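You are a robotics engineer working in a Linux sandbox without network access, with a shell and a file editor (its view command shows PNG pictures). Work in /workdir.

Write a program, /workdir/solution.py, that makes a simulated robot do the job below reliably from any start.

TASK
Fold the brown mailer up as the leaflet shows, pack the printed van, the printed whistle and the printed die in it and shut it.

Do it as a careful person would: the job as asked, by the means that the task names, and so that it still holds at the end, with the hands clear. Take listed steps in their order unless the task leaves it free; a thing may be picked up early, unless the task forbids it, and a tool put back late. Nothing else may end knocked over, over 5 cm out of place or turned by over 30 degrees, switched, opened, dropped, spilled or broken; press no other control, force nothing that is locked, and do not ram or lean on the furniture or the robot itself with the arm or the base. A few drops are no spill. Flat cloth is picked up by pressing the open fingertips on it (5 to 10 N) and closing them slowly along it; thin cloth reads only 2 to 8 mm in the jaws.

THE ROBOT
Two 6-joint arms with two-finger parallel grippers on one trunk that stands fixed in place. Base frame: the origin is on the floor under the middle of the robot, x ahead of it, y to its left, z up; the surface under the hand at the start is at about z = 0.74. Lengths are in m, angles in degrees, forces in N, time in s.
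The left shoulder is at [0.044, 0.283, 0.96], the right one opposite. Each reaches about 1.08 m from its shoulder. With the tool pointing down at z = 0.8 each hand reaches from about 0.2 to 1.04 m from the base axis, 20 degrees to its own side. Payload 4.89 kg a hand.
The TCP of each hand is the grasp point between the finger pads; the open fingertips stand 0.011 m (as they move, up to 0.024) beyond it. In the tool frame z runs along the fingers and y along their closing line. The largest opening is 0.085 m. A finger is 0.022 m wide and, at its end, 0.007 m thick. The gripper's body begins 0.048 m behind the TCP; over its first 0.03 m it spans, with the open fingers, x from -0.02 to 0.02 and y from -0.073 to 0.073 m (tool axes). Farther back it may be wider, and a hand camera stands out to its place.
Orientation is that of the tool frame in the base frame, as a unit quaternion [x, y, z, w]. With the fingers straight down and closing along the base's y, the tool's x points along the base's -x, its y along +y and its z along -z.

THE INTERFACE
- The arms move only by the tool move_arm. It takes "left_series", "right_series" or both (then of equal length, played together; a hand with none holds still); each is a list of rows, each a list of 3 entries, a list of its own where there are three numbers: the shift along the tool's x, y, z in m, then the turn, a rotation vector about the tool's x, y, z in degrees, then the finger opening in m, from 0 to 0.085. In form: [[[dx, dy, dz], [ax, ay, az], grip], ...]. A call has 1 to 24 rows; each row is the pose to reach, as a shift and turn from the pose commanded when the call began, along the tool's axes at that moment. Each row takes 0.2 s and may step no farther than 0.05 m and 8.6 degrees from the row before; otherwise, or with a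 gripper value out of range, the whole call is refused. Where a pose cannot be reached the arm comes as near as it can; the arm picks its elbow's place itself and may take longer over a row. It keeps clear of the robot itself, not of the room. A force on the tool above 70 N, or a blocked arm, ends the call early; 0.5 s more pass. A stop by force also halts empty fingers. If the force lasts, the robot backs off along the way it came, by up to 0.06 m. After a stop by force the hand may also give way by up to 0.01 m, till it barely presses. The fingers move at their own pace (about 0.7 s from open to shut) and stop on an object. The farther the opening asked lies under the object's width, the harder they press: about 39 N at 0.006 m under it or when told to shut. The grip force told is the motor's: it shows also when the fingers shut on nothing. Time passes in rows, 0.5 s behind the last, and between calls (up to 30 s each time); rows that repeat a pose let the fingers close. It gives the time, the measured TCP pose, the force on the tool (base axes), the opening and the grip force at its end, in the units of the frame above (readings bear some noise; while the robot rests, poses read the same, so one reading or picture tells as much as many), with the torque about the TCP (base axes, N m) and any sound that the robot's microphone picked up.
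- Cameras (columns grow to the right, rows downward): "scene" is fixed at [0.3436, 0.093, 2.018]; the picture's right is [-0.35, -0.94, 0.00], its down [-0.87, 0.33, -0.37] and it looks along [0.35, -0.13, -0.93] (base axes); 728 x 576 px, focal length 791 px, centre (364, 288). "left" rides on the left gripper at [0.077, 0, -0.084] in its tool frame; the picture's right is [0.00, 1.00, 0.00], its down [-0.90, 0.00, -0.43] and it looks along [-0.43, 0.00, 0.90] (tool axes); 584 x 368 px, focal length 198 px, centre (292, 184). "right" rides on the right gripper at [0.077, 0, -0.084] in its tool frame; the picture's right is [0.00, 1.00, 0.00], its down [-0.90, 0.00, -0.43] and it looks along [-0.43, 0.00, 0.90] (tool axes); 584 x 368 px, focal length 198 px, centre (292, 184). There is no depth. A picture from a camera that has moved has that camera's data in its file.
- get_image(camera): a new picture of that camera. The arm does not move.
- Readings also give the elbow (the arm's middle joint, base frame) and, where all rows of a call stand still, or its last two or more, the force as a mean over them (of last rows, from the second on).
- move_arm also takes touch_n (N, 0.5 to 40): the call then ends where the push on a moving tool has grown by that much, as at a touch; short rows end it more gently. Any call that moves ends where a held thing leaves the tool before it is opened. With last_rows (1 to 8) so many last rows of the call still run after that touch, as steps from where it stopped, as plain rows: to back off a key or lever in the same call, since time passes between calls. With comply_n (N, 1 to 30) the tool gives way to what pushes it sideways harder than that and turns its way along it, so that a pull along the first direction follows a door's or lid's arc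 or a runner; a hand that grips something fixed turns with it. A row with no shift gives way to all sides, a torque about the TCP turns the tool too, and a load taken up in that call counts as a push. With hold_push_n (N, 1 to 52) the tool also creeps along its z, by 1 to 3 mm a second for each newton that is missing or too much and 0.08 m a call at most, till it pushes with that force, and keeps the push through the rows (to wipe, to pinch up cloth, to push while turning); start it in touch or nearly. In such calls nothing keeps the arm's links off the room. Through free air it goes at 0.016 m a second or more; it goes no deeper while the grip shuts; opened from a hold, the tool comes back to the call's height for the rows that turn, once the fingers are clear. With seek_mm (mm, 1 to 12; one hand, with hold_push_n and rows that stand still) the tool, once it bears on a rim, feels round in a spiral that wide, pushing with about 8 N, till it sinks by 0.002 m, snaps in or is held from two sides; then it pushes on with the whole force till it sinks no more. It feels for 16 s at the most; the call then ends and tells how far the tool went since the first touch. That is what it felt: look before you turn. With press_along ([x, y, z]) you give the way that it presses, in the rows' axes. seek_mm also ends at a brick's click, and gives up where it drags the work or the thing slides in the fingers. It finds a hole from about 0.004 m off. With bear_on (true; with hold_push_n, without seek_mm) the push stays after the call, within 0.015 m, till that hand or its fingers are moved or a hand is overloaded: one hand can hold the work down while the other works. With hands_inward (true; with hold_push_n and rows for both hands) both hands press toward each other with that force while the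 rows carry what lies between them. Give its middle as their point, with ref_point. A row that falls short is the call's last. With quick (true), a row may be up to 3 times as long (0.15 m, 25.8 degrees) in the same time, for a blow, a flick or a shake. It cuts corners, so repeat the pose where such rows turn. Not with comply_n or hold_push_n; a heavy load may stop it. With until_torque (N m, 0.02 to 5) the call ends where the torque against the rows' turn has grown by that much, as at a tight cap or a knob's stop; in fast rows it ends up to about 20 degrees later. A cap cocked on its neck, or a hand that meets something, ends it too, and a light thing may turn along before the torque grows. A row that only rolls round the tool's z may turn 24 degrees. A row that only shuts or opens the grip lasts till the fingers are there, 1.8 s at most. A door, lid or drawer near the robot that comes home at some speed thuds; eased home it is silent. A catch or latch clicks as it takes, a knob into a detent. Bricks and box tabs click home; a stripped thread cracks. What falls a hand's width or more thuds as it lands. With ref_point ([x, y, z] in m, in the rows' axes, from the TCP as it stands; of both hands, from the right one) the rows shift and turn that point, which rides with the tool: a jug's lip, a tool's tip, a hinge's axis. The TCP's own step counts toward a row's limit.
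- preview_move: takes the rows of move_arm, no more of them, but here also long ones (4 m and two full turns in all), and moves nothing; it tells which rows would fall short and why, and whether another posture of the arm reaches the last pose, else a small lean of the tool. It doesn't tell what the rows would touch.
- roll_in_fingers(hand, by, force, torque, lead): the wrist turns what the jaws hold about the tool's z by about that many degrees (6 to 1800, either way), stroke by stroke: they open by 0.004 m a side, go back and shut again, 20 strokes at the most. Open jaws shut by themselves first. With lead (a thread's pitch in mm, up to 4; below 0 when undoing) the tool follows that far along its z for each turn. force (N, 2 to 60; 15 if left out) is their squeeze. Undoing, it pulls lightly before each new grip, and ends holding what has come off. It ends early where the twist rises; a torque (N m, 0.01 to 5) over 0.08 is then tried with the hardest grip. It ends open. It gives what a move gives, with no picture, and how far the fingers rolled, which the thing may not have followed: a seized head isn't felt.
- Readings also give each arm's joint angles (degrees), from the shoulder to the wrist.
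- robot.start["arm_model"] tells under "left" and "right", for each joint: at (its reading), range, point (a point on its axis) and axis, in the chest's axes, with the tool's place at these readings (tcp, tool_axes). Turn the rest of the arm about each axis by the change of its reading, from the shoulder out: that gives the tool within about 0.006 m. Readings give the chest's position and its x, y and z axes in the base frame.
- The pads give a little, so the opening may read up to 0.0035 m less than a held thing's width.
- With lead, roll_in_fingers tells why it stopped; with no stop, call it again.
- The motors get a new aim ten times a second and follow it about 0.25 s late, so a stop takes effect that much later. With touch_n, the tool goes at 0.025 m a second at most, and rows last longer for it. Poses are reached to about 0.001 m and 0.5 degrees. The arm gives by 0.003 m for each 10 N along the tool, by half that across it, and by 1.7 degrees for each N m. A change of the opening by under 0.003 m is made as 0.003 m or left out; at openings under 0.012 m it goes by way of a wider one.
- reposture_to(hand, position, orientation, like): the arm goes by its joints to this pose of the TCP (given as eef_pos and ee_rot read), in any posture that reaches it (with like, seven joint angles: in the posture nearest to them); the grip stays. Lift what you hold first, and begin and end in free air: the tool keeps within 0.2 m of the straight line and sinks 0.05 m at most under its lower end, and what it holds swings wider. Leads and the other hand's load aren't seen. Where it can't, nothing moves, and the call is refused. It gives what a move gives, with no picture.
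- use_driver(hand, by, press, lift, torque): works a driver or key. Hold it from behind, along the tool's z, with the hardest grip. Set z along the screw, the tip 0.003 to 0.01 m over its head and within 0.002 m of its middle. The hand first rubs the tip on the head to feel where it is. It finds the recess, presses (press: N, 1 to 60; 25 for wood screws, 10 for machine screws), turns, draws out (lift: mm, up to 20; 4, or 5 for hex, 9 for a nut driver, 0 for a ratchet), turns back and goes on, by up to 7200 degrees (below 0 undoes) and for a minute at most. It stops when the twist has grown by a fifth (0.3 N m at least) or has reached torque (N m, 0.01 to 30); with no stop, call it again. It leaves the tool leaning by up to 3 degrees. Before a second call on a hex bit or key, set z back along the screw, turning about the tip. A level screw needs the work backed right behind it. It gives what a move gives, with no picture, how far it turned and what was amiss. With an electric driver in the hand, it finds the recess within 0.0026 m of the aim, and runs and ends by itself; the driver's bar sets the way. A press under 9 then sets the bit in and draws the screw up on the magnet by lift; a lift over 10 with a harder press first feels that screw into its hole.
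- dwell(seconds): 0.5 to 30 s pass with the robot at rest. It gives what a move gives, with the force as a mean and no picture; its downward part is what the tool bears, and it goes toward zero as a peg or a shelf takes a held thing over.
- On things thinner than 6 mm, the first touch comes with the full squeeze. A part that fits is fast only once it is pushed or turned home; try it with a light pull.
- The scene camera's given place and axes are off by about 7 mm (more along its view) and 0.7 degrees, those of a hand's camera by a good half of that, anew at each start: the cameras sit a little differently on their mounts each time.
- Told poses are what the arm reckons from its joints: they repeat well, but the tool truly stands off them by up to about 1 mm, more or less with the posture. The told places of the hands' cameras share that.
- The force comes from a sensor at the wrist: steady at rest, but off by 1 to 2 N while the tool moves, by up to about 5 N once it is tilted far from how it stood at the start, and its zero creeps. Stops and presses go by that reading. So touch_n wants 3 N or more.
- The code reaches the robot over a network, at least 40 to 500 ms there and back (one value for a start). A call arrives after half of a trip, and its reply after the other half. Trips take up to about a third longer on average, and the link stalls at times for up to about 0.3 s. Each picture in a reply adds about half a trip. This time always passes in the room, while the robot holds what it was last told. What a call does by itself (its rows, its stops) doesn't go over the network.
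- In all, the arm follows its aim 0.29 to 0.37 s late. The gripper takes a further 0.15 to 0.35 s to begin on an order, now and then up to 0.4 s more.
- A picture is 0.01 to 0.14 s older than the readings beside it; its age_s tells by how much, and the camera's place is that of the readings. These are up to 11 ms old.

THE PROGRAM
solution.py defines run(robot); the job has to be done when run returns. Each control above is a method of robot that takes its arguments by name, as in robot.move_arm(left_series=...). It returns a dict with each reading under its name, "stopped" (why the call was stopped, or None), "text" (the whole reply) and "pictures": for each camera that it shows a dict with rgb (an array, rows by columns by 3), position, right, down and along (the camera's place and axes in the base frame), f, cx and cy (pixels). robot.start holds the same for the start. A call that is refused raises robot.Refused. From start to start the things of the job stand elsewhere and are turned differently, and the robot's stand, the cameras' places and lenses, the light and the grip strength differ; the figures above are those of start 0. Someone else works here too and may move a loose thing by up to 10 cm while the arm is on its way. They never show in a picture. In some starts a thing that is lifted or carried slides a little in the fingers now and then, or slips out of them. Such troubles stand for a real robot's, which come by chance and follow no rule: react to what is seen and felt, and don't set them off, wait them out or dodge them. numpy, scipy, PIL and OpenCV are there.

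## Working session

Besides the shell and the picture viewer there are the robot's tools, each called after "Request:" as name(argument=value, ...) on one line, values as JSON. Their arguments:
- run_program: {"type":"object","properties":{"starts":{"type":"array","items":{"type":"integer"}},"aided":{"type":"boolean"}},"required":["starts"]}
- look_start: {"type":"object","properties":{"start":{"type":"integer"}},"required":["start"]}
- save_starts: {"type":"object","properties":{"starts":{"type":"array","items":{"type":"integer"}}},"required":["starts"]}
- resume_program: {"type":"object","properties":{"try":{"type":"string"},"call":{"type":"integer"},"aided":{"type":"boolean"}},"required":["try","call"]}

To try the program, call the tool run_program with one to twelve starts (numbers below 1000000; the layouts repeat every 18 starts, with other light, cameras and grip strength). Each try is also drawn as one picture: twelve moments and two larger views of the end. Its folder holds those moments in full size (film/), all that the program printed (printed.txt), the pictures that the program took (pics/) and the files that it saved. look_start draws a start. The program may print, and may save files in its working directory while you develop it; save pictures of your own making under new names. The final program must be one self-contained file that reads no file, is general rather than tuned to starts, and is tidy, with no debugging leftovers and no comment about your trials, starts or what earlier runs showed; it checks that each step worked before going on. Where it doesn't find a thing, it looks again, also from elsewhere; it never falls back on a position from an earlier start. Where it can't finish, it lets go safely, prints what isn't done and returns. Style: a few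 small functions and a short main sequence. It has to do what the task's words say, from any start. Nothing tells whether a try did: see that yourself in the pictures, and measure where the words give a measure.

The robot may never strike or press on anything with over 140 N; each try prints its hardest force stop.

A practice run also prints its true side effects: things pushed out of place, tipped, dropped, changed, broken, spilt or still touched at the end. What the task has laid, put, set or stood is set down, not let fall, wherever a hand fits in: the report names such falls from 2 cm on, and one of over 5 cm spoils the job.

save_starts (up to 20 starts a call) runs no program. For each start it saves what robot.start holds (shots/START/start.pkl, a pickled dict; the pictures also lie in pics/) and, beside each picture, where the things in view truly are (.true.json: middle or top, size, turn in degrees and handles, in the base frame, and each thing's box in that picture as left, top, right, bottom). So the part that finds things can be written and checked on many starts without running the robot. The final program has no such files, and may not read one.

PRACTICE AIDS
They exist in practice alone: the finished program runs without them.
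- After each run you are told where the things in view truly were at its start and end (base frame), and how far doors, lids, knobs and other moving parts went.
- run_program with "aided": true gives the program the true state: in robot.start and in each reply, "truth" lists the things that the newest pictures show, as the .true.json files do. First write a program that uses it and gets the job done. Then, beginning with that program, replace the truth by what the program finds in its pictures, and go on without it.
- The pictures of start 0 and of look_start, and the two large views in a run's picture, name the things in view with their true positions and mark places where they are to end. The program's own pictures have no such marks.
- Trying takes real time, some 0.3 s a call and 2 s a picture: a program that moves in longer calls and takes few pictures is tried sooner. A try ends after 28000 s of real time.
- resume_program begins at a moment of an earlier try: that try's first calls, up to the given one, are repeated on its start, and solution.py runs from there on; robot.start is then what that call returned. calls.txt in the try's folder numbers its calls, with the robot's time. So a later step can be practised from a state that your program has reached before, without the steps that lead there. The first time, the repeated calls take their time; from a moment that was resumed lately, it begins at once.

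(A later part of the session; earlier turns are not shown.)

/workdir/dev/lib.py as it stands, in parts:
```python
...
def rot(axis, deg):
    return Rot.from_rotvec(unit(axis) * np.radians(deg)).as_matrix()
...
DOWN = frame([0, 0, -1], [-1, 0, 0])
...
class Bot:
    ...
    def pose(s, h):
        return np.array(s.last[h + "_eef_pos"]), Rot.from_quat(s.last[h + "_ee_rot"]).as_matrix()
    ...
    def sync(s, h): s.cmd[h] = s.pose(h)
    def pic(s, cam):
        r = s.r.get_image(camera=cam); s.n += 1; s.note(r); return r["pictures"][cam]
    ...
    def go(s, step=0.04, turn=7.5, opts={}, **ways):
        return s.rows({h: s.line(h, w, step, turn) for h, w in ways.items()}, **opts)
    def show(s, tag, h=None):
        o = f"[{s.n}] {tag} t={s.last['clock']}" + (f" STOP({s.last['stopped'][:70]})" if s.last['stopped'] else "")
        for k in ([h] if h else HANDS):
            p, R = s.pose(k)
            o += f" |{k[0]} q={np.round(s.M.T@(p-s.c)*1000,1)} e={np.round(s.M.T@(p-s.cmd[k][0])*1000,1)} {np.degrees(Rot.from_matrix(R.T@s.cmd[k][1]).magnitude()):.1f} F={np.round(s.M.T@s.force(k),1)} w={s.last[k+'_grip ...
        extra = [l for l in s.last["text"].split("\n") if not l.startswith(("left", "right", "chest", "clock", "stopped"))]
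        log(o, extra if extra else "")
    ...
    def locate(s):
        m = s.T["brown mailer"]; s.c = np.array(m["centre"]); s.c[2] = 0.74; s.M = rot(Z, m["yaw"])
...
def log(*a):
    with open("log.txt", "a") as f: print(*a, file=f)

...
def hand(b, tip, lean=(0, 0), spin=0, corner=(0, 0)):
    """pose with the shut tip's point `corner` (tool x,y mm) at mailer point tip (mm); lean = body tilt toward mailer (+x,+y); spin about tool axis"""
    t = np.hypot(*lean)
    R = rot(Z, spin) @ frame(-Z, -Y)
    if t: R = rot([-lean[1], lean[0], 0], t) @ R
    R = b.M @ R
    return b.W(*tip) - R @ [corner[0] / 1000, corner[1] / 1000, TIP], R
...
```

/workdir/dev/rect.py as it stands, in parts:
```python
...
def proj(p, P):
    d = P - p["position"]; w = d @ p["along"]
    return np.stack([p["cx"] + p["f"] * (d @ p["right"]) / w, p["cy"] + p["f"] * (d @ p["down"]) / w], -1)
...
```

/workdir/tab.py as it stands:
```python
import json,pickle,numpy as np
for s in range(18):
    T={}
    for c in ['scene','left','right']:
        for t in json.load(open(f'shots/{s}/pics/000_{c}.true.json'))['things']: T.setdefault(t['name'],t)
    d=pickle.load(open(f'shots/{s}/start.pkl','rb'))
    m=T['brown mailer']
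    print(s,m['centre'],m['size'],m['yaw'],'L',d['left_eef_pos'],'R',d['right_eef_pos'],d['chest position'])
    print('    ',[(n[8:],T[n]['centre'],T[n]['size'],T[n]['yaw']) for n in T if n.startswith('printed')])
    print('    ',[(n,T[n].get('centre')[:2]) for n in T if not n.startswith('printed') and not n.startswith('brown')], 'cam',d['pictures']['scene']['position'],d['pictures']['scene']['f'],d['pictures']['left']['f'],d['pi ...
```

View /workdir/start0/pics/000_scene.png

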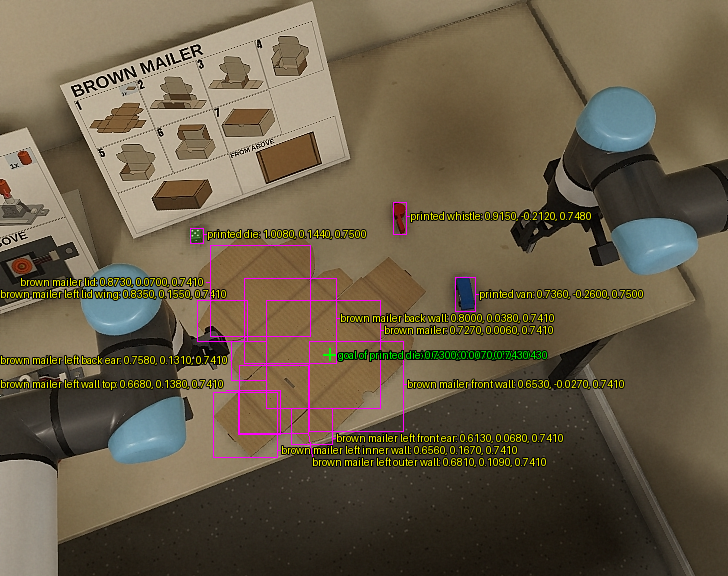

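```bash
cd /workdir && python tab.py; ls runs/013_start11 runs/013_start11/* | head -50; cat dev/e8.py; cat shots/11/pics/000_scene.true.json | head -150; ls v pics
```

```text
0 [0.727, 0.006, 0.741] [0.166, 0.103, 0.003] -66.0 L [0.6919, 0.2117, 0.9942] R [0.6851, -0.3405, 1.0315] [-0.0001, -0.0, 0.96]
     [('van', [0.736, -0.26, 0.75], [0.054, 0.027, 0.02], 167.0), ('whistle', [0.915, -0.212, 0.748], [0.059, 0.022, 0.017], -3.0), ('die', [1.008, 0.144, 0.75], [0.02, 0.02, 0.02], -16.0)]
     [('nozzle', [0.775, 0.335]), ('nozzle holder', [0.771, 0.335])] cam [0.3436 0.093  2.018 ] 791.3 197.5 197.5
1 [0.724, -0.071, 0.741] [0.166, 0.103, 0.003] -61.0 L [0.6397, 0.2157, 1.0686] R [0.6783, -0.3194, 1.0451] [-0.0002, -0.0001, 0.9599]
     [('van', [0.921, -0.172, 0.75], [0.054, 0.027, 0.02], -138.0), ('whistle', [1.001, -0.233, 0.748], [0.059, 0.022, 0.017], -6.0), ('die', [0.977, -0.072, 0.75], [0.02, 0.02, 0.02], -63.0)]
     [('nozzle', [0.775, 0.335]), ('nozzle holder', [0.771, 0.335])] cam [ 0.5888 -0.0385  1.7113] 590.1 197.5 197.5
2 [0.763, 0.078, 0.741] [0.166, 0.103, 0.003] -107.0 L [0.5574, 0.2043, 0.9854] R [0.4993, -0.2545, 1.0426] [0.0001, 0.0001, 0.96]
     [('van', [0.825, -0.125, 0.75], [0.054, 0.027, 0.02], -96.0), ('whistle', [0.935, -0.259, 0.748], [0.059, 0.022, 0.017], -44.0), ('die', [1.004, 0.273, 0.75], [0.02, 0.02, 0.02], 161.0)]
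     [('nozzle', [0.775, 0.385]), ('nozzle holder', [0.771, 0.385])] cam [ 0.5668 -0.157   1.7271] 636.1 197.5 197.5
3 [0.787, 0.043, 0.741] [0.166, 0.103, 0.003] -131.0 L [0.538, 0.1577, 1.0605] R [0.6506, -0.3771, 1.0296] [0.0, 0.0001, 0.9601]
     [('van', [0.898, -0.298, 0.75], [0.054, 0.027, 0.02], 14.0), ('whistle', [0.713, -0.202, 0.748], [0.059, 0.022, 0.017], -96.0), ('die', [0.968, 0.118, 0.75], [0.02, 0.02, 0.02], -2.0)]
     [('nozzle', [0.775, 0.385])] cam [0.6143 0.063  1.7194] 670.3 197.5 197.5
4 [0.748, 0.084, 0.741] [0.166, 0.103, 0.003] -136.0 L [0.5778, 0.1967, 1.0677] R [0.6091, -0.225, 1.032] [-0.0, 0.0001, 0.96]
     [('van', [0.967, -0.177, 0.75], [0.054, 0.027, 0.02], 146.0), ('whistle', [0.76, -0.237, 0.748], [0.059, 0.022, 0.017], -69.0), ('die', [0.994, 0.209, 0.75], [0.02, 0.02, 0.02], 32.0)]
     [('nozzle', [0.775, 0.385]), ('nozzle holder', [0.771, 0.385])] cam [0.4667 0.0668 1.6546] 652.3 197.5 197.5
5 [0.797, 0.061, 0.741] [0.166, 0.103, 0.003] 177.0 L [0.5293, 0.185, 1.0258] R [0.6005, -0.2332, 0.9871] [-0.0002, -0.0, 0.9602]
     [('van', [0.8, -0.288, 0.75], [0.054, 0.027, 0.02], 127.0), ('whistle', [0.882, -0.233, 0.748], [0.059, 0.022, 0.017], -109.0), ('die', [0.967, 0.199, 0.75], [0.02, 0.02, 0.02], -90.0)]
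     [] cam [ 0.6397 -0.0951  1.7095] 738.0 197.5 197.5
6 [0.726, 0.013, 0.741] [0.166, 0.103, 0.003] -123.0 L [0.5683, 0.248, 0.9919] R [0.582, -0.1952, 1.0613] [-0.0001, 0.0001, 0.9601]
     [('van', [0.977, -0.257, 0.75], [0.054, 0.027, 0.02], 63.0), ('whistle', [0.993, -0.097, 0.748], [0.059, 0.022, 0.017], -63.0), ('die', [0.877, 0.254, 0.75], [0.02, 0.02, 0.02], -30.0)]
     [('nozzle', [0.775, 0.385]), ('nozzle holder', [0.771, 0.385])] cam [0.6022 0.0874 1.7514] 555.3 197.5 197.5
7 [0.868, 0.024, 0.741] [0.166, 0.103, 0.003] 89.0 L [0.536, 0.1647, 1.0109] R [0.6932, -0.2633, 1.0116] [-0.0001, -0.0002, 0.9599]
     [('van', [0.936, -0.245, 0.75], [0.054, 0.027, 0.02], 165.0), ('whistle', [0.971, -0.318, 0.748], [0.059, 0.022, 0.017], 134.0), ('die', [0.998, 0.239, 0.75], [0.02, 0.02, 0.02], -23.0)]
     [] cam [ 0.6323 -0.2939  1.6815] 720.5 197.5 197.5
8 [0.74, -0.067, 0.741] [0.166, 0.103, 0.003] -58.0 L [0.5309, 0.1796, 1.0807] R [0.6754, -0.3483, 1.0692] [-0.0001, -0.0001, 0.9601]
     [('van', [0.975, -0.279, 0.75], [0.054, 0.027, 0.02], 126.0), ('whistle', [0.836, -0.291, 0.748], [0.059, 0.022, 0.017], -172.0), ('die', [0.933, 0.157, 0.75], [0.02, 0.02, 0.02], -134.0)]
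     [('nozzle', [0.775, 0.335])] cam [ 0.4982 -0.1993  1.6946] 689.2 197.5 197.5
9 [0.843, -0.021, 0.741] [0.166, 0.103, 0.003] 132.0 L [0.5798, 0.2183, 1.0402] R [0.68, -0.4195, 1.0035] [0.0001, -0.0001, 0.9602]
     [('van', [0.861, -0.292, 0.75], [0.054, 0.027, 0.02], -71.0), ('whistle', [1.014, -0.343, 0.748], [0.059, 0.022, 0.017], -83.0), ('die', [0.835, 0.183, 0.75], [0.02, 0.02, 0.02], 54.0)]
     [('nozzle', [0.775, 0.385]), ('nozzle holder', [0.771, 0.385])] cam [ 0.6303 -0.1411  1.7534] 686.7 197.5 197.5
10 [0.74, -0.099, 0.741] [0.166, 0.103, 0.003] -94.0 L [0.5335, 0.1719, 1.0659] R [0.5447, -0.3568, 0.984] [0.0, 0.0, 0.9599]
     [('van', [0.954, -0.307, 0.75], [0.054, 0.027, 0.02], 129.0), ('whistle', [1.043, -0.427, 0.748], [0.059, 0.022, 0.017], 26.0), ('die', [1.005, 0.201, 0.75], [0.02, 0.02, 0.02], 173.0)]
     [] cam [ 0.5933 -0.3228  1.7405] 697.1 197.5 197.5
11 [0.763, 0.027, 0.741] [0.166, 0.103, 0.003] -89.0 L [0.6287, 0.2259, 0.992] R [0.7064, -0.3023, 1.0116] [-0.0001, -0.0, 0.9601]
     [('van', [0.847, -0.341, 0.75], [0.054, 0.027, 0.02], -175.0), ('whistle', [0.988, -0.289, 0.748], [0.059, 0.022, 0.017], -148.0), ('die', [0.934, 0.219, 0.75], [0.02, 0.02, 0.02], 23.0)]
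     [('nozzle', [0.775, 0.335]), ('nozzle holder', [0.771, 0.335]), ('silicone sock', [0.715, 0.47])] cam [ 0.5515 -0.4038  1.9987] 791.3 197.5 197.5
12 [0.725, 0.027, 0.741] [0.166, 0.103, 0.003] -119.0 L [0.6756, 0.1788, 1.0242] R [0.5465, -0.2563, 1.0102] [0.0001, 0.0001, 0.9598]
     [('van', [0.684, -0.213, 0.75], [0.054, 0.027, 0.02], 58.0), ('whistle', [0.953, -0.384, 0.748], [0.059, 0.022, 0.017], -34.0), ('die', [0.871, 0.281, 0.75], [0.02, 0.02, 0.02], 133.0)]
     [('nozzle', [0.775, 0.335]), ('nozzle holder', [0.771, 0.335])] cam [ 0.5471 -0.0624  1.7767] 605.3 197.5 197.5
13 [0.742, -0.099, 0.741] [0.166, 0.103, 0.003] -97.0 L [0.5501, 0.1077, 0.9977] R [0.5639, -0.4179, 1.071] [-0.0, 0.0, 0.9599]
     [('van', [1.032, -0.306, 0.75], [0.054, 0.027, 0.02], 6.0), ('whistle', [0.873, -0.373, 0.748], [0.059, 0.022, 0.017], -109.0), ('die', [0.911, 0.064, 0.75], [0.02, 0.02, 0.02], 99.0)]
     [('nozzle', [0.775, 0.335]), ('nozzle holder', [0.771, 0.335])] cam [ 0.4935 -0.2314  1.7141] 703.9 197.5 197.5
14 [0.722, -0.06, 0.741] [0.166, 0.103, 0.003] -96.0 L [0.5901, 0.1266, 1.0571] R [0.6702, -0.3435, 1.028] [0.0, -0.0002, 0.96]
     [('van', [0.879, -0.351, 0.75], [0.054, 0.027, 0.02], 83.0), ('whistle', [0.798, -0.273, 0.748], [0.059, 0.022, 0.017], 116.0), ('die', [0.868, 0.106, 0.75], [0.02, 0.02, 0.02], -35.0)]
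     [] cam [ 0.5548 -0.1061  1.7307] 645.7 197.5 197.5
15 [0.701, -0.101, 0.741] [0.166, 0.103, 0.003] -71.0 L [0.5863, 0.1315, 1.0753] R [0.5064, -0.2399, 1.0705] [-0.0001, 0.0002, 0.96]
     [('van', [0.963, -0.295, 0.75], [0.054, 0.027, 0.02], 50.0), ('whistle', [0.914, -0.214, 0.748], [0.059, 0.022, 0.017], 137.0), ('die', [0.938, 0.136, 0.75], [0.02, 0.02, 0.02], 73.0)]
     [('nozzle', [0.775, 0.335])] cam [0.6304 0.0388 1.7107] 644.8 197.5 197.5
16 [0.807, -0.053, 0.741] [0.166, 0.103, 0.003] 50.0 L [0.5472, 0.1204, 1.0147] R [0.5097, -0.3152, 1.0036] [0.0002, 0.0, 0.96]
     [('van', [0.7, -0.286, 0.75], [0.054, 0.027, 0.02], 84.0), ('whistle', [0.865, -0.274, 0.748], [0.059, 0.022, 0.017], 62.0), ('die', [0.89, 0.268, 0.75], [0.02, 0.02, 0.02], -121.0)]
     [] cam [ 0.4181 -0.112   2.0792] 791.3 197.5 197.5
17 [0.704, -0.051, 0.741] [0.166, 0.103, 0.003] -103.0 L [0.605, 0.1007, 1.029] R [0.5975, -0.4334, 0.9934] [-0.0001, -0.0, 0.96]
     [('van', [0.83, -0.307, 0.75], [0.054, 0.027, 0.02], -44.0), ('whistle', [0.956, -0.384, 0.748], [0.059, 0.022, 0.017], -173.0), ('die', [0.954, 0.163, 0.75], [0.02, 0.02, 0.02], 6.0)]
     [] cam [ 0.6018 -0.1874  1.7489] 618.8 197.5 197.5
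runs/013_start11/calls.txt
runs/013_start11/film.png
runs/013_start11/log.txt
runs/013_start11/printed.txt
runs/013_start11/solution.py
runs/013_start11/texts.txt

runs/013_start11:
calls.txt
film
film.png
log.txt
pics
printed.txt
solution.py
texts.txt

runs/013_start11/film:
00_0s.png
01_7s.png
02_12s.png
03_19s.png
04_27s.png
05_33s.png
06_33s.png
07_38s.png
08_43s.png
09_50s.png
10_57s.png
11_57s.png

runs/013_start11/pics:
000_left.json
000_left.png
000_right.json
000_right.png
000_scene.json
000_scene.png
005_left.json
005_left.png
008_left.json
008_left.png
010_left.json
010_left.png
013_left.json
013_left.png
015_left.json
015_left.png
018_left.json
018_left.png
def run(robot):
    b = Bot(robot); b.locate(); W = b.W
    H = lambda *a, **k: hand(b, *a, **k)
    b.go(left=[(*H((0, 0, 60)), 0), H((0, 0, 10))])
    b.go(left=[H((0, 0, -20))], opts=dict(touch_n=4)); b.show("touch", "left")
    for n, step, d in ((10, 0.01, -Y), (10, 0.003, Y), (4, 0.01, -Y), (4, 0.003, Y), (25, 0.01, -Y), (25, 0.003, Y), (10, 0.01, -X), (10, 0.01, X), (10, 0.003, -X), (10, 0.003, X)):
        p, R = b.cmd["left"]; c0 = np.array(b.T["brown mailer"]["centre"])
        b.rows({"left": [(p, R, 0)] * 4 + b.line("left", [(p + 0.05 * d, R)], step)}, hold_push_n=n); b.pic("left")
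        log(n, step, d, np.round((b.pose("left")[0] - p) * 1000, 1), np.round((np.array(b.T["brown mailer"]["centre"]) - c0) * 1000), b.T["brown mailer"]["yaw"], b.force("left"))
    p, R = b.cmd["left"]
    b.go(left=[(p + 0.02 * Z, R, 0.08), (p - 0.005 * Z, R, 0.08)]); b.go(left=[(p - 0.03 * Z, R, 0.08)], opts=dict(touch_n=4))
    for n, a in ((10, 30), (4, -30), (25, 30)):
        p, R = b.cmd["left"]
        b.rows({"left": [(p, R, 0.08)] * 4 + b.line("left", [(p, rot(Z, a) @ R)], turn=2)}, hold_push_n=n); b.pic("left")
        log(n, a, b.T["brown mailer"]["centre"], b.T["brown mailer"]["yaw"], b.force("left"), b.last["left_ft_torque"])
{"time_s": 0.0, "things": [{"name": "brown mailer", "centre": [0.763, 0.027, 0.741], "size": [0.166, 0.103, 0.003], "yaw": -89.0, "tilt": 0, "foot_top_z": [0.74, 0.743], "box": [260, 282, 367, 390]}, {"name": "printed van", "centre": [0.847, -0.341, 0.75], "size": [0.054, 0.027, 0.02], "yaw": -175.0, "tilt": 0, "foot_top_z": [0.74, 0.76], "box": [471, 465, 507, 500]}, {"name": "brown mailer inside", "top": [0.767, 0.027, 0.743], "size": [0.122, 0.076], "yaw": -89.0}, {"name": "printed whistle", "centre": [0.988, -0.289, 0.748], "size": [0.059, 0.022, 0.017], "yaw": -148.0, "tilt": 0, "foot_top_z": [0.74, 0.757], "box": [526, 389, 548, 422]}, {"name": "printed die", "centre": [0.934, 0.219, 0.75], "size": [0.02, 0.02, 0.02], "yaw": 23.0, "tilt": 0, "foot_top_z": [0.74, 0.76], "box": [323, 192, 338, 210]}, {"name": "brown mailer left front ear", "centre": [0.682, 0.128, 0.741], "handles": [[0.685, 0.145, 0.741]], "moves": "turns", "axis": [1.0, 0.03, 0.0], "pivot": [0.68, 0.105, 0.741], "now": -0.0, "shut_open": [90.0, 0.0], "box": [226, 298, 259, 334]}, {"name": "brown mailer left inner wall", "centre": [0.759, 0.204, 0.741], "handles":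 [[0.758, 0.224, 0.741]], "moves": "turns", "axis": [1.0, 0.03, 0.0], "pivot": [0.76, 0.175, 0.741], "now": -0.0, "shut_open": [90.0, 0.0], "box": [224, 235, 286, 286]}, {"name": "brown mailer left wall top", "centre": [0.76, 0.172, 0.741], "moves": "turns", "axis": [1.0, 0.03, 0.0], "pivot": [0.76, 0.169, 0.741], "now": -0.0, "shut_open": [90.0, 0.0], "box": [240, 256, 288, 289]}, {"name": "nozzle", "centre": [0.775, 0.335, 0.761], "size": [0.016, 0.016, 0.034], "yaw": -90.0, "tilt": 0, "foot_top_z": [0.744, 0.778], "box": [217, 191, 226, 202]}, {"name": "brown mailer left outer wall", "centre": [0.761, 0.14, 0.741], "moves": "turns", "axis": [1.0, 0.03, 0.0], "pivot": [0.761, 0.111, 0.741], "now": -0.0, "shut_open": [90.0, 0.0], "box": [240, 258, 309, 315]}, {"name": "nozzle holder", "centre": [0.771, 0.335, 0.749], "size": [0.068, 0.056, 0.018], "yaw": -90.0, "tilt": 0, "foot_top_z": [0.74, 0.758], "box": [199, 183, 244, 225]}, {"name": "brown mailer right inner wall", "centre": [0.768, -0.149, 0.741], "handles": [[0.768, -0.17, 0.741]], "moves": "turns", "axis": [-1.0, -0.03, 0.0], "pivot": [0.767, -0.121, 0.741], "now": -0.0, "shut_open": [90.0, 0.0], "box": [341, 385, 401, 440]}, {"name": "brown mailer front wall", "centre": [0.683, 0.025, 0.741], "moves": "turns", "axis": [-0.03, 1.0, 0.0], "pivot": [0.712, 0.026, 0.741], "now": 0.0, "shut_open": [90.0, 0.0], "box": [233, 316, 315, 409]}, {"name": "brown mailer right wall top", "centre": [0.767, -0.118, 0.741], "moves": "turns", "axis": [-1.0, -0.03, 0.0], "pivot": [0.767, -0.114, 0.741], "now": -0.0, "shut_open": [90.0, 0.0], "box": [339, 381, 389, 419]}, {"name": "brown mailer left back ear", "centre": [0.84, 0.132, 0.741], "handles": [[0.836, 0.149, 0.741]], "moves": "turns", "axis": [1.0, 0.03, 0.0], "pivot":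 [0.843, 0.109, 0.741], "now": 0.0, "shut_open": [90.0, 0.0], "box": [297, 252, 336, 282]}, {"name": "silicone sock", "centre": [0.715, 0.47, 0.757], "size": [0.026, 0.026, 0.034], "yaw": 0.0, "tilt": 0, "foot_top_z": [0.74, 0.774]}]}pics:

v:
a.png
all0.png
all1.png
blank.png
leaf.png
```

View /workdir/v/leaf.png

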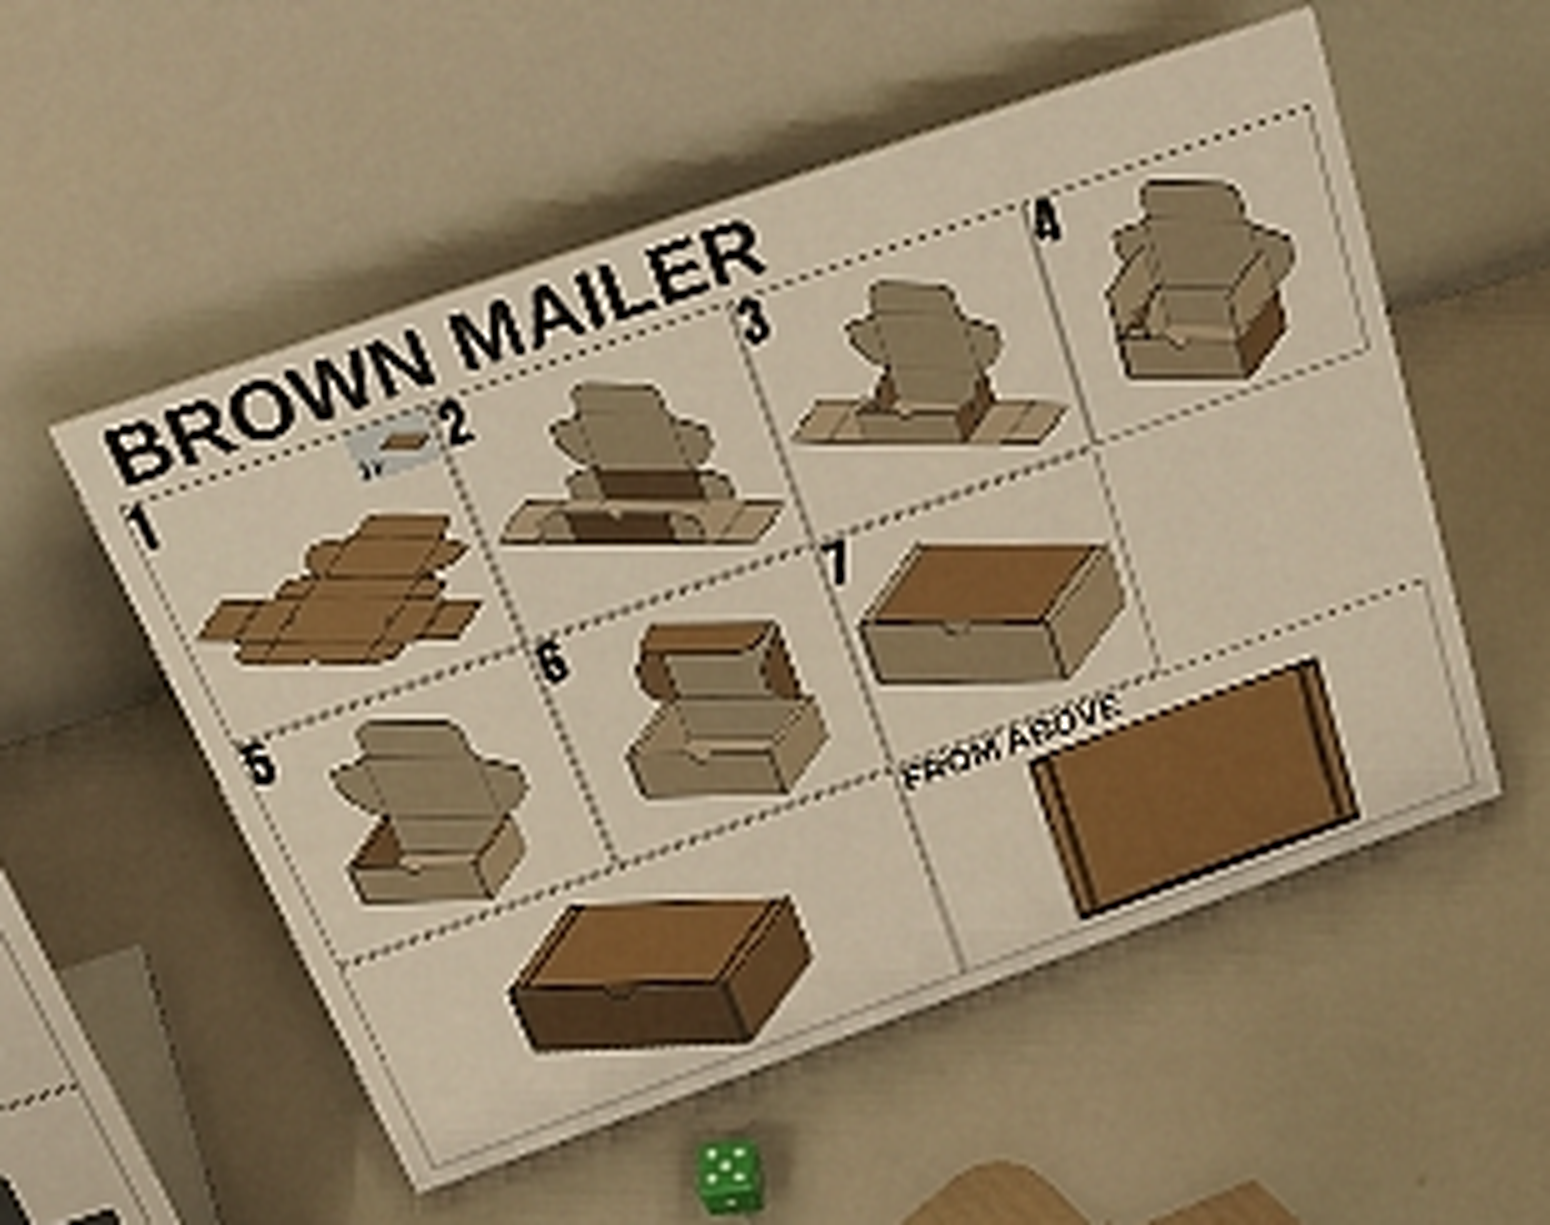

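View /workdir/v/blank.png

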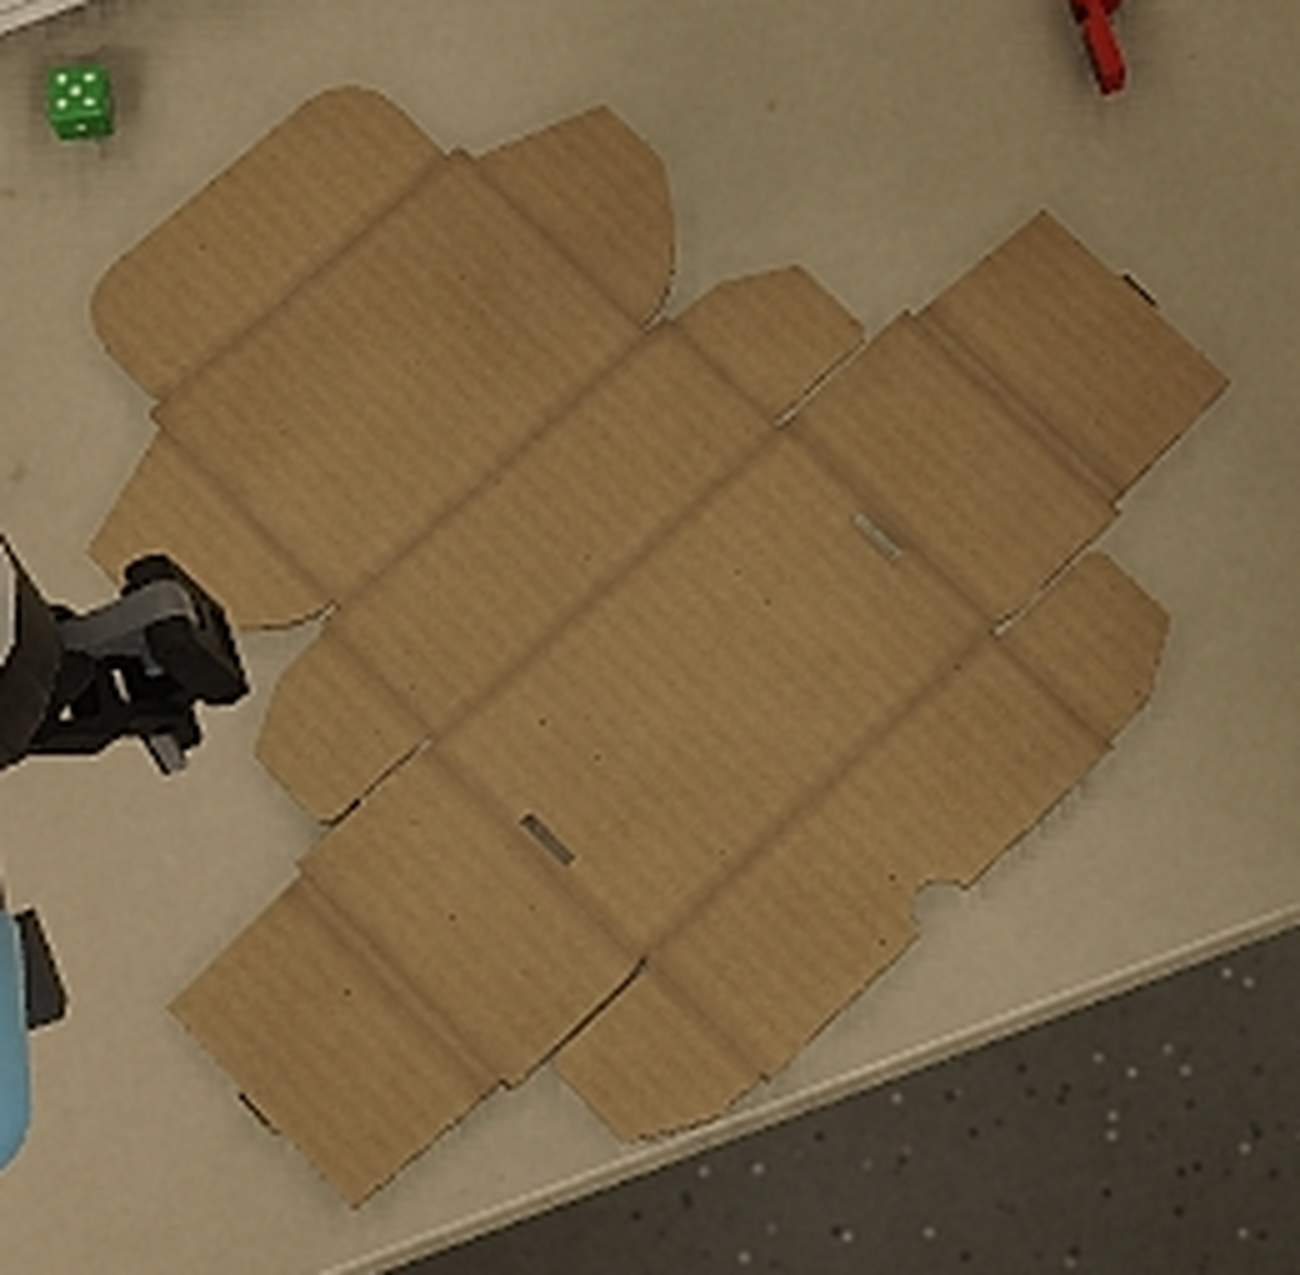

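```bash
cd /workdir && cat > dev/e9.py <<'EOF'
def run(robot):
    b = Bot(robot); b.locate(); W = b.W
    H = lambda *a, **k: hand(b, *a, **k)
    pics = []
    b.go(left=[(np.array([0.6, 0.42, 1.05]), DOWN, 0.085)])
    for tip, lean, spin in (((0, 60, 130), (0, 25), 0), ((0, 60, 200), (0, 10), 0), ((110, 10, 80), (0, 15), 0), ((70, 150, 80), (0, 0), 0), ((90, -40, 80), (0, 20), 0), ((60, 60, 130), (0, 0), 90), ((60, 60, 130), (0, 0), 180), ((0, 60, 130), (0, 0), -90)):
        try:
            b.go(right=[(*H(tip, lean, spin), 0.085)] * 3)
        except SystemExit:
            b.sync("right")
        pics.append((b.pic("right"), b.pose("right"))); b.show("pic", "right"); log(b.last["right_joint angles"])
    b.go(right=[(np.array([0.6, -0.42, 1.05]), DOWN, 0.085)])
    pics.append((b.pic("scene"), None))
    pickle.dump((pics, b.T), open("pics.pkl", "wb"))
    log(robot.start["arm_model"]["right"]["range"], robot.start["arm_model"]["left"]["range"])
EOF
cat dev/lib.py dev/e9.py > solution.py; cat runs/011_start11/log.txt | head -60
```

```text
[2] touch t=4.4 STOP(stopped in row 1 (left hand): the force on the tool changed by as much) |l q=[ 0.2 44.8 14.5] e=[0. 0. 0.] 0.0 F=[-0.4 -0.6  1.1] w=0.0851 
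[3] drag t=8.9 |l q=[ -1.7 -57.4  10.9] e=[0. 0. 0.] 0.0 F=[-0.4  2.7  6.4] w=0.088 
    {} [[0.681, 0.026, 0.742], -88.0, 0]
[6] above t=14.4 |l q=[-13.9  16.2  33.9] e=[-0.2  0.3 -0.1] 0.3 F=[-0.  -0.5  1.6] w=0.0 |r q=[  24.3 -156.9    2.7] e=[-0.7  0.2  0.6] 0.1 F=[-0.7 -1.8  0.6] w=0.0 
[8] hold t=17.5 |l q=[-14.1  16.5  25. ] e=[0. 0. 0.] 0.0 F=[-1.9 -8.1 25.6] w=0.0 
[9] under t=18.8 |r q=[  24.5 -118.8   -5.7] e=[-0.5 -1.1  0.1] 0.1 F=[-1.4 -4.5 -0.1] w=0.0 
[10] th20 t=21.2 |l q=[-14.   17.4  25.1] e=[0.1 0.9 0.1] 0.2 F=[-1. -5. 25.] w=0.0 |r q=[  24.8 -116.7   23.9] e=[-0.2 -0.8  0.3] 0.2 F=[-1.4 -2.8 -3.5] w=0.0 
    {'fw': 27.9} [[0.682, 0.026, 0.741], -88.0, 0]
    {'fw': 11.2} [[0.682, 0.026, 0.741], -88.0, 0]
[14] th40 t=26.2 |l q=[-13.9  17.6  25.1] e=[0.2 1.1 0.1] 0.3 F=[-0.7 -4.1 24.8] w=0.0 |r q=[  24.9 -107.3   41.6] e=[-0.1 -0.8  0.6] 0.2 F=[-1.4 -2.8 -3.5] w=0.0 
    {'fw': 47.3} [[0.682, 0.026, 0.741], -88.0, 0]
    {'fw': 21.9} [[0.682, 0.026, 0.741], -88.0, 0]
[18] th60 t=32.9 |l q=[-14.   17.9  25.1] e=[0.1 1.4 0.1] 0.2 F=[-0.5 -3.2 24.8] w=0.0 |r q=[ 24.4 -95.4  52.7] e=[-0.6 -0.8  0.8] 0.1 F=[ 0.3 -4.1 -1.5] w=0.0 
    {'fw': 63.3} [[0.682, 0.026, 0.741], -88.0, 0]
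    {'fw': 30.9} [[0.682, 0.026, 0.741], -88.0, 0]
[22] th90 t=41.6 |l q=[-14.   18.1  25.1] e=[0.2 1.6 0.1] 0.3 F=[-0.6 -2.5 24.2] w=0.0 |r q=[ 24.4 -73.9  59.5] e=[-0.6 -0.6  1.1] 0.0 F=[-0.7 -5.1 -0.9] w=0.0 
    {'fw': 87.6} [[0.682, 0.026, 0.741], -88.0, 0]
    {'fw': 44.6} [[0.683, 0.026, 0.741], -88.0, 0]
    {'fw': 44.6} [[0.683, 0.026, 0.741], -88.0, 0]
[28] th110 t=73.7 |l q=[-13.9  18.2  24.9] e=[ 0.3  1.7 -0.1] 0.3 F=[-0.2 -1.2 24.1] w=0.0 |r q=[ 24.5 -59.4  58.4] e=[-0.5 -0.9  2.1] 0.1 F=[ 0.3 -5.8  0.9] w=0.0 
    {'fw': 105.1} [[0.683, 0.026, 0.741], -88.0, 0]
    {'fw': 55.9} [[0.683, 0.026, 0.741], -88.0, 0]
[33] th130 t=86.7 |l q=[-13.9  18.3  24.9] e=[ 0.3  1.8 -0.1] 0.3 F=[-0.  -0.9 24. ] w=0.0 |r q=[ 24.2 -46.3  51.5] e=[-0.8 -1.   2.2] 0.1 F=[-1.4 -4.2  2.3] w=0.0 
    {'fw': 124.6} [[0.683, 0.026, 0.741], -88.0, 0]
    {'fw': 66.6} [[0.683, 0.026, 0.741], -88.0, 0]
    {'fw': 66.6} [[0.683, 0.026, 0.741], -88.0, 0]
    {'fw': 66.6} [[0.683, 0.026, 0.741], -88.0, 0]
```

Request:
run_program(starts=[11], aided=true)

```text
start 11: the program ran to its end; ended at 21 s after 18 calls; force stops 0; side effects: none; picture: runs/014_start11/film.png
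truly, at the start (base frame, m): brown mailer middle [0.763, 0.027, 0.741], turned -89.0 degrees; printed van middle [0.847, -0.341, 0.75], turned -175.0 degrees; brown mailer inside top [0.767, 0.027, 0.743], turned -89.0 degrees; printed whistle middle [0.988, -0.289, 0.748], turned -148.0 degrees; printed die middle [0.934, 0.219, 0.75], turned 23.0 degrees; brown mailer left front ear middle [0.682, 0.128, 0.741], turned to -0.0 degrees (shut 90.0, open 0.0); brown mailer left inner wall middle [0.759, 0.204, 0.741], turned to -0.0 degrees (shut 90.0, open 0.0); brown mailer left wall top middle [0.76, 0.172, 0.741], turned to -0.0 degrees (shut 90.0, open 0.0); nozzle middle [0.775, 0.335, 0.761], turned -90.0 degrees; brown mailer left outer wall middle [0.761, 0.14, 0.741], turned to -0.0 degrees (shut 90.0, open 0.0); nozzle holder middle [0.771, 0.335, 0.749], turned -90.0 degrees; brown mailer right inner wall middle [0.768, -0.149, 0.741], turned to -0.0 degrees (shut 90.0, open 0.0); brown mailer front wall middle [0.683, 0.025, 0.741], turned to 0.0 degrees (shut 90.0, open 0.0); brown mailer right wall top middle [0.767, -0.118, 0.741], turned to -0.0 degrees (shut 90.0, open 0.0); brown mailer left back ear middle [0.84, 0.132, 0.741], turned to 0.0 degrees (shut 90.0, open 0.0); silicone sock middle [0.715, 0.47, 0.757], turned 0.0 degrees
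truly, at the end (base frame, m): brown mailer middle [0.763, 0.027, 0.741], turned -89.0 degrees; printed van middle [0.847, -0.341, 0.75], turned -175.0 degrees; brown mailer inside top [0.767, 0.027, 0.743], turned -89.0 degrees; printed whistle middle [0.988, -0.289, 0.748], turned -148.0 degrees; printed die middle [0.934, 0.219, 0.75], turned 23.0 degrees; brown mailer back wall middle [0.844, 0.029, 0.741], turned to -0.0 degrees (shut 90.0, open 0.0); brown mailer right back ear middle [0.845, -0.073, 0.741], turned to 0.0 degrees (shut 90.0, open 0.0); brown mailer right outer wall middle [0.766, -0.085, 0.741], turned to -0.0 degrees (shut 90.0, open 0.0); brown mailer right lid wing middle [0.925, -0.062, 0.741], turned to 0.0 degrees (shut 90.0, open 0.0); brown mailer right wall top middle [0.767, -0.118, 0.741], turned to -0.0 degrees (shut 90.0, open 0.0); brown mailer lid middle [0.923, 0.031, 0.741], turned to -0.0 degrees (shut 90.0, open 0.0); brown mailer right inner wall middle [0.768, -0.149, 0.741], turned to -0.0 degrees (shut 90.0, open 0.0); brown mailer right front ear middle [0.687, -0.077, 0.741], turned to -0.0 degrees (shut 90.0, open 0.0); brown mailer front wall middle [0.683, 0.025, 0.741], turned to 0.0 degrees (shut 90.0, open 0.0); brown mailer left back ear middle [0.84, 0.132, 0.741], turned to 0.0 degrees (shut 90.0, open 0.0); brown mailer left outer wall middle [0.761, 0.14, 0.741], turned to -0.0 degrees (shut 90.0, open 0.0)
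truly, parts that move: brown mailer left front ear turns from 90 (shut) to 0 (open) degrees: -0 at the start, -0 to -0 on the way, -0 at the end; brown mailer left inner wall turns from 90 (shut) to 0 (open) degrees: -0 at the start, -0 to -0 on the way, -0 at the end; brown mailer left wall top turns from 90 (shut) to 0 (open) degrees: -0 at the start, -0 to -0 on the way, -0 at the end; brown mailer left outer wall turns from 90 (shut) to 0 (open) degrees: -0 at the start, -0 to -0 on the way, -0 at the end; brown mailer right inner wall turns from 90 (shut) to 0 (open) degrees: -0 at the start, -0 to -0 on the way, -0 at the end; brown mailer front wall turns from 90 (shut) to 0 (open) degrees: 0 at the start, 0 to 0 on the way, 0 at the end; brown mailer right wall top turns from 90 (shut) to 0 (open) degrees: -0 at the start, -0 to -0 on the way, -0 at the end; brown mailer left back ear turns from 90 (shut) to 0 (open) degrees: 0 at the start, 0 to 0 on the way, 0 at the end
```

```bash
cd /workdir && cat runs/014_start11/log.txt | cut -c1-250; cat > dev/r1.py <<'EOF'
import sys; sys.path.insert(0,'dev')
from lib import *; from rect import proj
pics,T=pickle.load(open('runs/014_start11/pics.pkl','rb'))
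c=np.array([0.7633,0.0272,0.743]); M=rot(Z,-88.3)
def rect(p,x0,x1,y0,y1,res):
    xs=np.arange(x0,x1,res); ys=np.arange(y1,y0,-res); Xg,Yg=np.meshgrid(xs,ys)
    P=c+np.dstack([Xg,Yg,0*Xg])@M.T/1000
    uv=proj(p,P).astype(np.float32)-0.5
    im=cv2.remap(p['rgb'],uv[...,0],uv[...,1],cv2.INTER_CUBIC)
    return im
if __name__=='__main__':
    ims=[rect(p,-230,230,-130,280,1) for p,_ in pics]
    cv2.imwrite('v/a.png',np.vstack([np.hstack(ims[i:i+3]) for i in (0,3,6)])[...,::-1])
EOF
python dev/r1.py
```

```text
SHORT ['right hand out of reach, approached as far as the arm can: row 8 (row 8: joint 3 at its end (1 is at the shoulder); short by 0.024 m and 2.0 degrees)']
[3] pic t=4.6 |r q=[ 86.5  34.7 183.6] e=[0. 0. 0.] 0.0 F=[0.1 0.7 0.1] w=0.0851 
[15.3, 73.0, 0.0, 2.3, 57.7, 85.4, 13.8]
SHORT ['right hand out of reach, approached as far as the arm can: row 1 (row 1: joint 3 at its end (1 is at the shoulder); short by 0.024 m and 1.0 degrees)']
[5] pic t=5.6 |r q=[ 78.1  35.2 186.5] e=[0. 0. 0.] 0.0 F=[0.1 0.3 0. ] w=0.0851 
[15.9, 73.4, 0.0, 1.1, 58.1, 85.6, 14.6]
[7] pic t=7.5 |r q=[109.4  16.6 103.8] e=[-0.6  0.3  0.4] 0.4 F=[0.2 0.9 0.1] w=0.0851 
[14.3, 58.4, 0.0, 43.3, 87.3, 86.3, 13.0]
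SHORT ['right hand out of reach, approached as far as the arm can: row 4 (row 4: joint 3 at its end (1 is at the shoulder); short by 0.03 m and 3.0 degrees)']
[9] pic t=9.2 |r q=[ 78.1 121.6 104.8] e=[0. 0. 0.] 0.0 F=[-0.  -0.6  0.9] w=0.0851 
[15.4, 79.9, 0.0, 1.7, 78.9, 88.8, 14.4]
[11] pic t=11.3 |r q=[ 89.8 -31.7 102.2] e=[-0.2  0.1 -0.5] 0.2 F=[-0.5  1.1  0.2] w=0.0851 
[16.1, 55.8, 0.0, 48.5, 84.8, 84.8, 14.3]
[13] pic t=15.1 |r q=[ 59.9  60.1 153.9] e=[-0.1  0.1 -0.3] 0.3 F=[-0.6 -0.4  0.2] w=0.0851 
[18.0, 57.6, 0.0, 39.9, 97.3, 90.0, -73.0]
[15] pic t=18.8 |r q=[ 59.7  60.  153.9] e=[-0.3 -0.  -0.3] 0.2 F=[-0.3  0.3 -0.1] w=0.0851 
[18.0, 57.6, 0.0, 40.0, 97.4, 90.1, -163.0]
SHORT ['right hand out of reach, approached as far as the arm can: row 3 (row 3: joint 6 at its end (1 is at the shoulder); short by 0.003 m and 8.0 degrees)']
[17] pic t=20.3 |r q=[ 49.8  59.7 154.3] e=[0. 0. 0.] 0.0 F=[-0.2  0.   0.7] w=0.0851 
[18.6, 58.4, 0.0, 38.4, 96.7, 90.1, -175.3]
SHORT ['right hand out of reach, approached as far as the arm can: row 1 (row 1: joint 6 at its end (1 is at the shoulder); short by 0.02 m and 7.0 degrees)']Traceback (most recent call last):
  File "/workdir/dev/r1.py", line 3, in <module>
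    pics,T=pickle.load(open('runs/014_start11/pics.pkl','rb'))
                       ~~~~^^^^^^^^^^^^^^^^^^^^^^^^^^^^^^^^^^
FileNotFoundError: [Errno 2] No such file or directory: 'runs/014_start11/pics.pkl'
```

View /workdir/v/a.png

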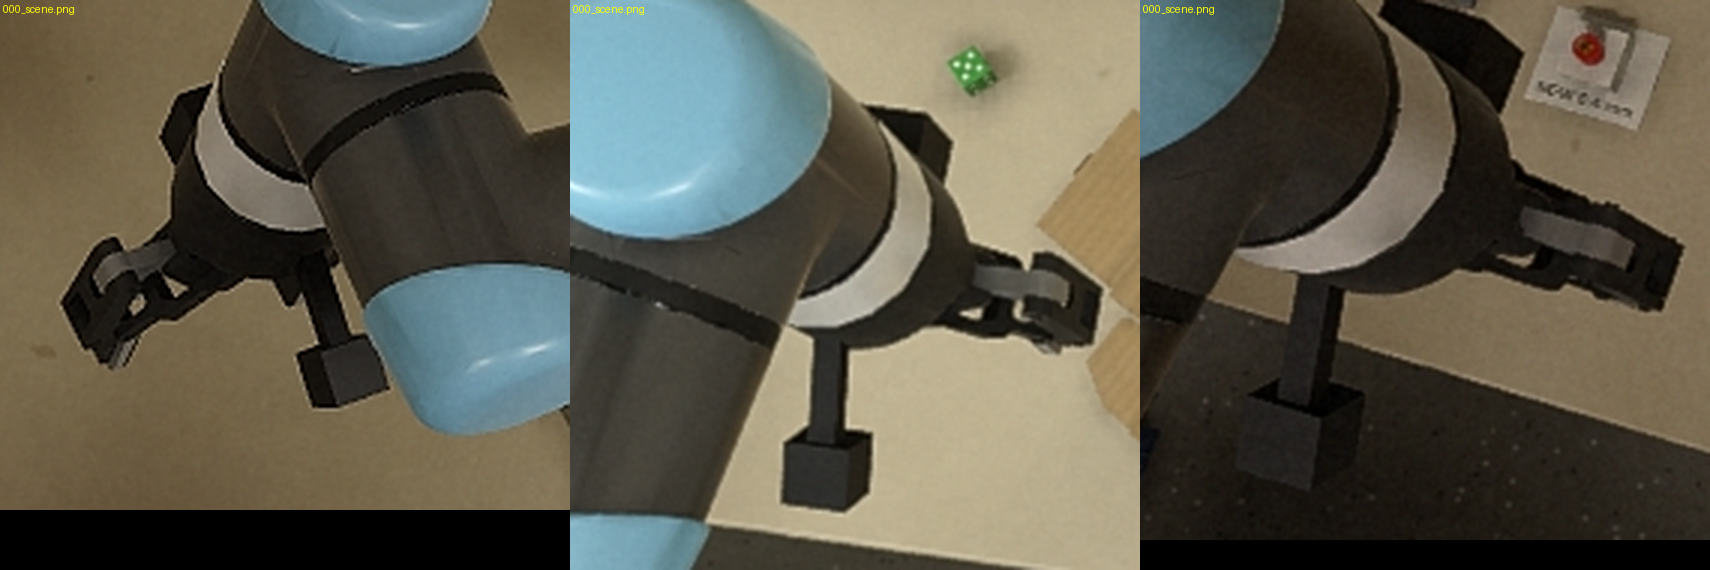

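```bash
cd /workdir && ls runs/014_start11/pics; cat runs/014_start11/pics/004_right.json; python - <<'EOF'
import pickle
S=pickle.load(open('shots/11/start.pkl','rb'))
for h in ('left','right'): print(S['arm_model'][h]['range'], S['arm_model'][h]['at'])
print(S['pictures']['right'].keys(), {k:v for k,v in S['pictures']['right'].items() if k!='rgb'})
EOF
```

```text
000_left.json
000_left.png
000_right.json
000_right.png
000_scene.json
000_scene.png
003_right.json
003_right.png
006_right.json
006_right.png
008_right.json
008_right.png
010_right.json
010_right.png
013_right.json
013_right.png
015_right.json
015_right.png
018_right.json
018_right.png
020_right.json
020_right.png
[[-170.0, 170.0], [-95.0, 112.0], [0.0, 0.0], [2.0, 164.0], [-66.0, 273.0], [-170.0, 170.0], [-175.0, 175.0]] [5.94, 16.04, 0.0, 94.03, 110.12, 89.97, 5.88]
[[-170.0, 170.0], [-95.0, 112.0], [0.0, 0.0], [2.0, 164.0], [-66.0, 273.0], [-170.0, 170.0], [-175.0, 175.0]] [-1.45, 22.68, 0.0, 81.9, 104.6, 89.97, -1.45]
dict_keys(['position', 'right', 'down', 'along', 'f', 'cx', 'cy', 'age_s', 'rgb']) {'position': array([ 0.6299, -0.3019,  1.0962]), 'right': array([-1.1e-03,  1.0e+00,  1.0e-04]), 'down': array([0.9022, 0.001 , 0.4314]), 'along': array([ 4.314e-01,  5.000e-04, -9.022e-01]), 'f': 197.5, 'cx': 292.0, 'cy': 184.0, 'age_s': 0.042}cat: runs/014_start11/pics/004_right.json: No such file or directory
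```

```bash
cd /workdir && cat runs/014_start11/pics/003_right.json; echo; cat > dev/r1.py <<'EOF'
import sys,glob,json; sys.path.insert(0,'dev')
from lib import *; from rect import proj
def load(f):
    j=json.load(open(f[:-4]+'.json')); print(j) if 0 else 0
    p={k:(np.array(v) if isinstance(v,list) else v) for k,v in j.items()}; p['rgb']=cv2.imread(f)[...,::-1].copy(); return p
c=np.array([0.7633,0.0272,0.743]); M=rot(Z,-88.3)
def rect(p,x0,x1,y0,y1,res):
    xs=np.arange(x0,x1,res); ys=np.arange(y1,y0,-res); Xg,Yg=np.meshgrid(xs,ys)
    P=c+np.dstack([Xg,Yg,0*Xg])@M.T/1000
    uv=proj(p,P).astype(np.float32)-0.5
    im=cv2.remap(p['rgb'],uv[...,0],uv[...,1],cv2.INTER_CUBIC)
    return im
if __name__=='__main__':
    pics=[load(f) for f in sorted(glob.glob('runs/014_start11/pics/*_right.png'))]
    ims=[rect(p,-230,230,-130,280,1) for p in pics]
    cv2.imwrite('v/a.png',np.vstack([np.hstack(ims[i:i+3]) for i in (0,3,6)])[...,::-1])
EOF
python dev/r1.py
```

```text
{"position": [0.7527, -0.0593, 1.0279], "right": [-0.0139, 0.9999, 0.0013], "down": [0.9916, 0.0136, 0.1287], "along": [0.1287, 0.0031, -0.9917], "f": 197.5, "cx": 292.0, "cy": 184.0, "age_s": 0.023}
```

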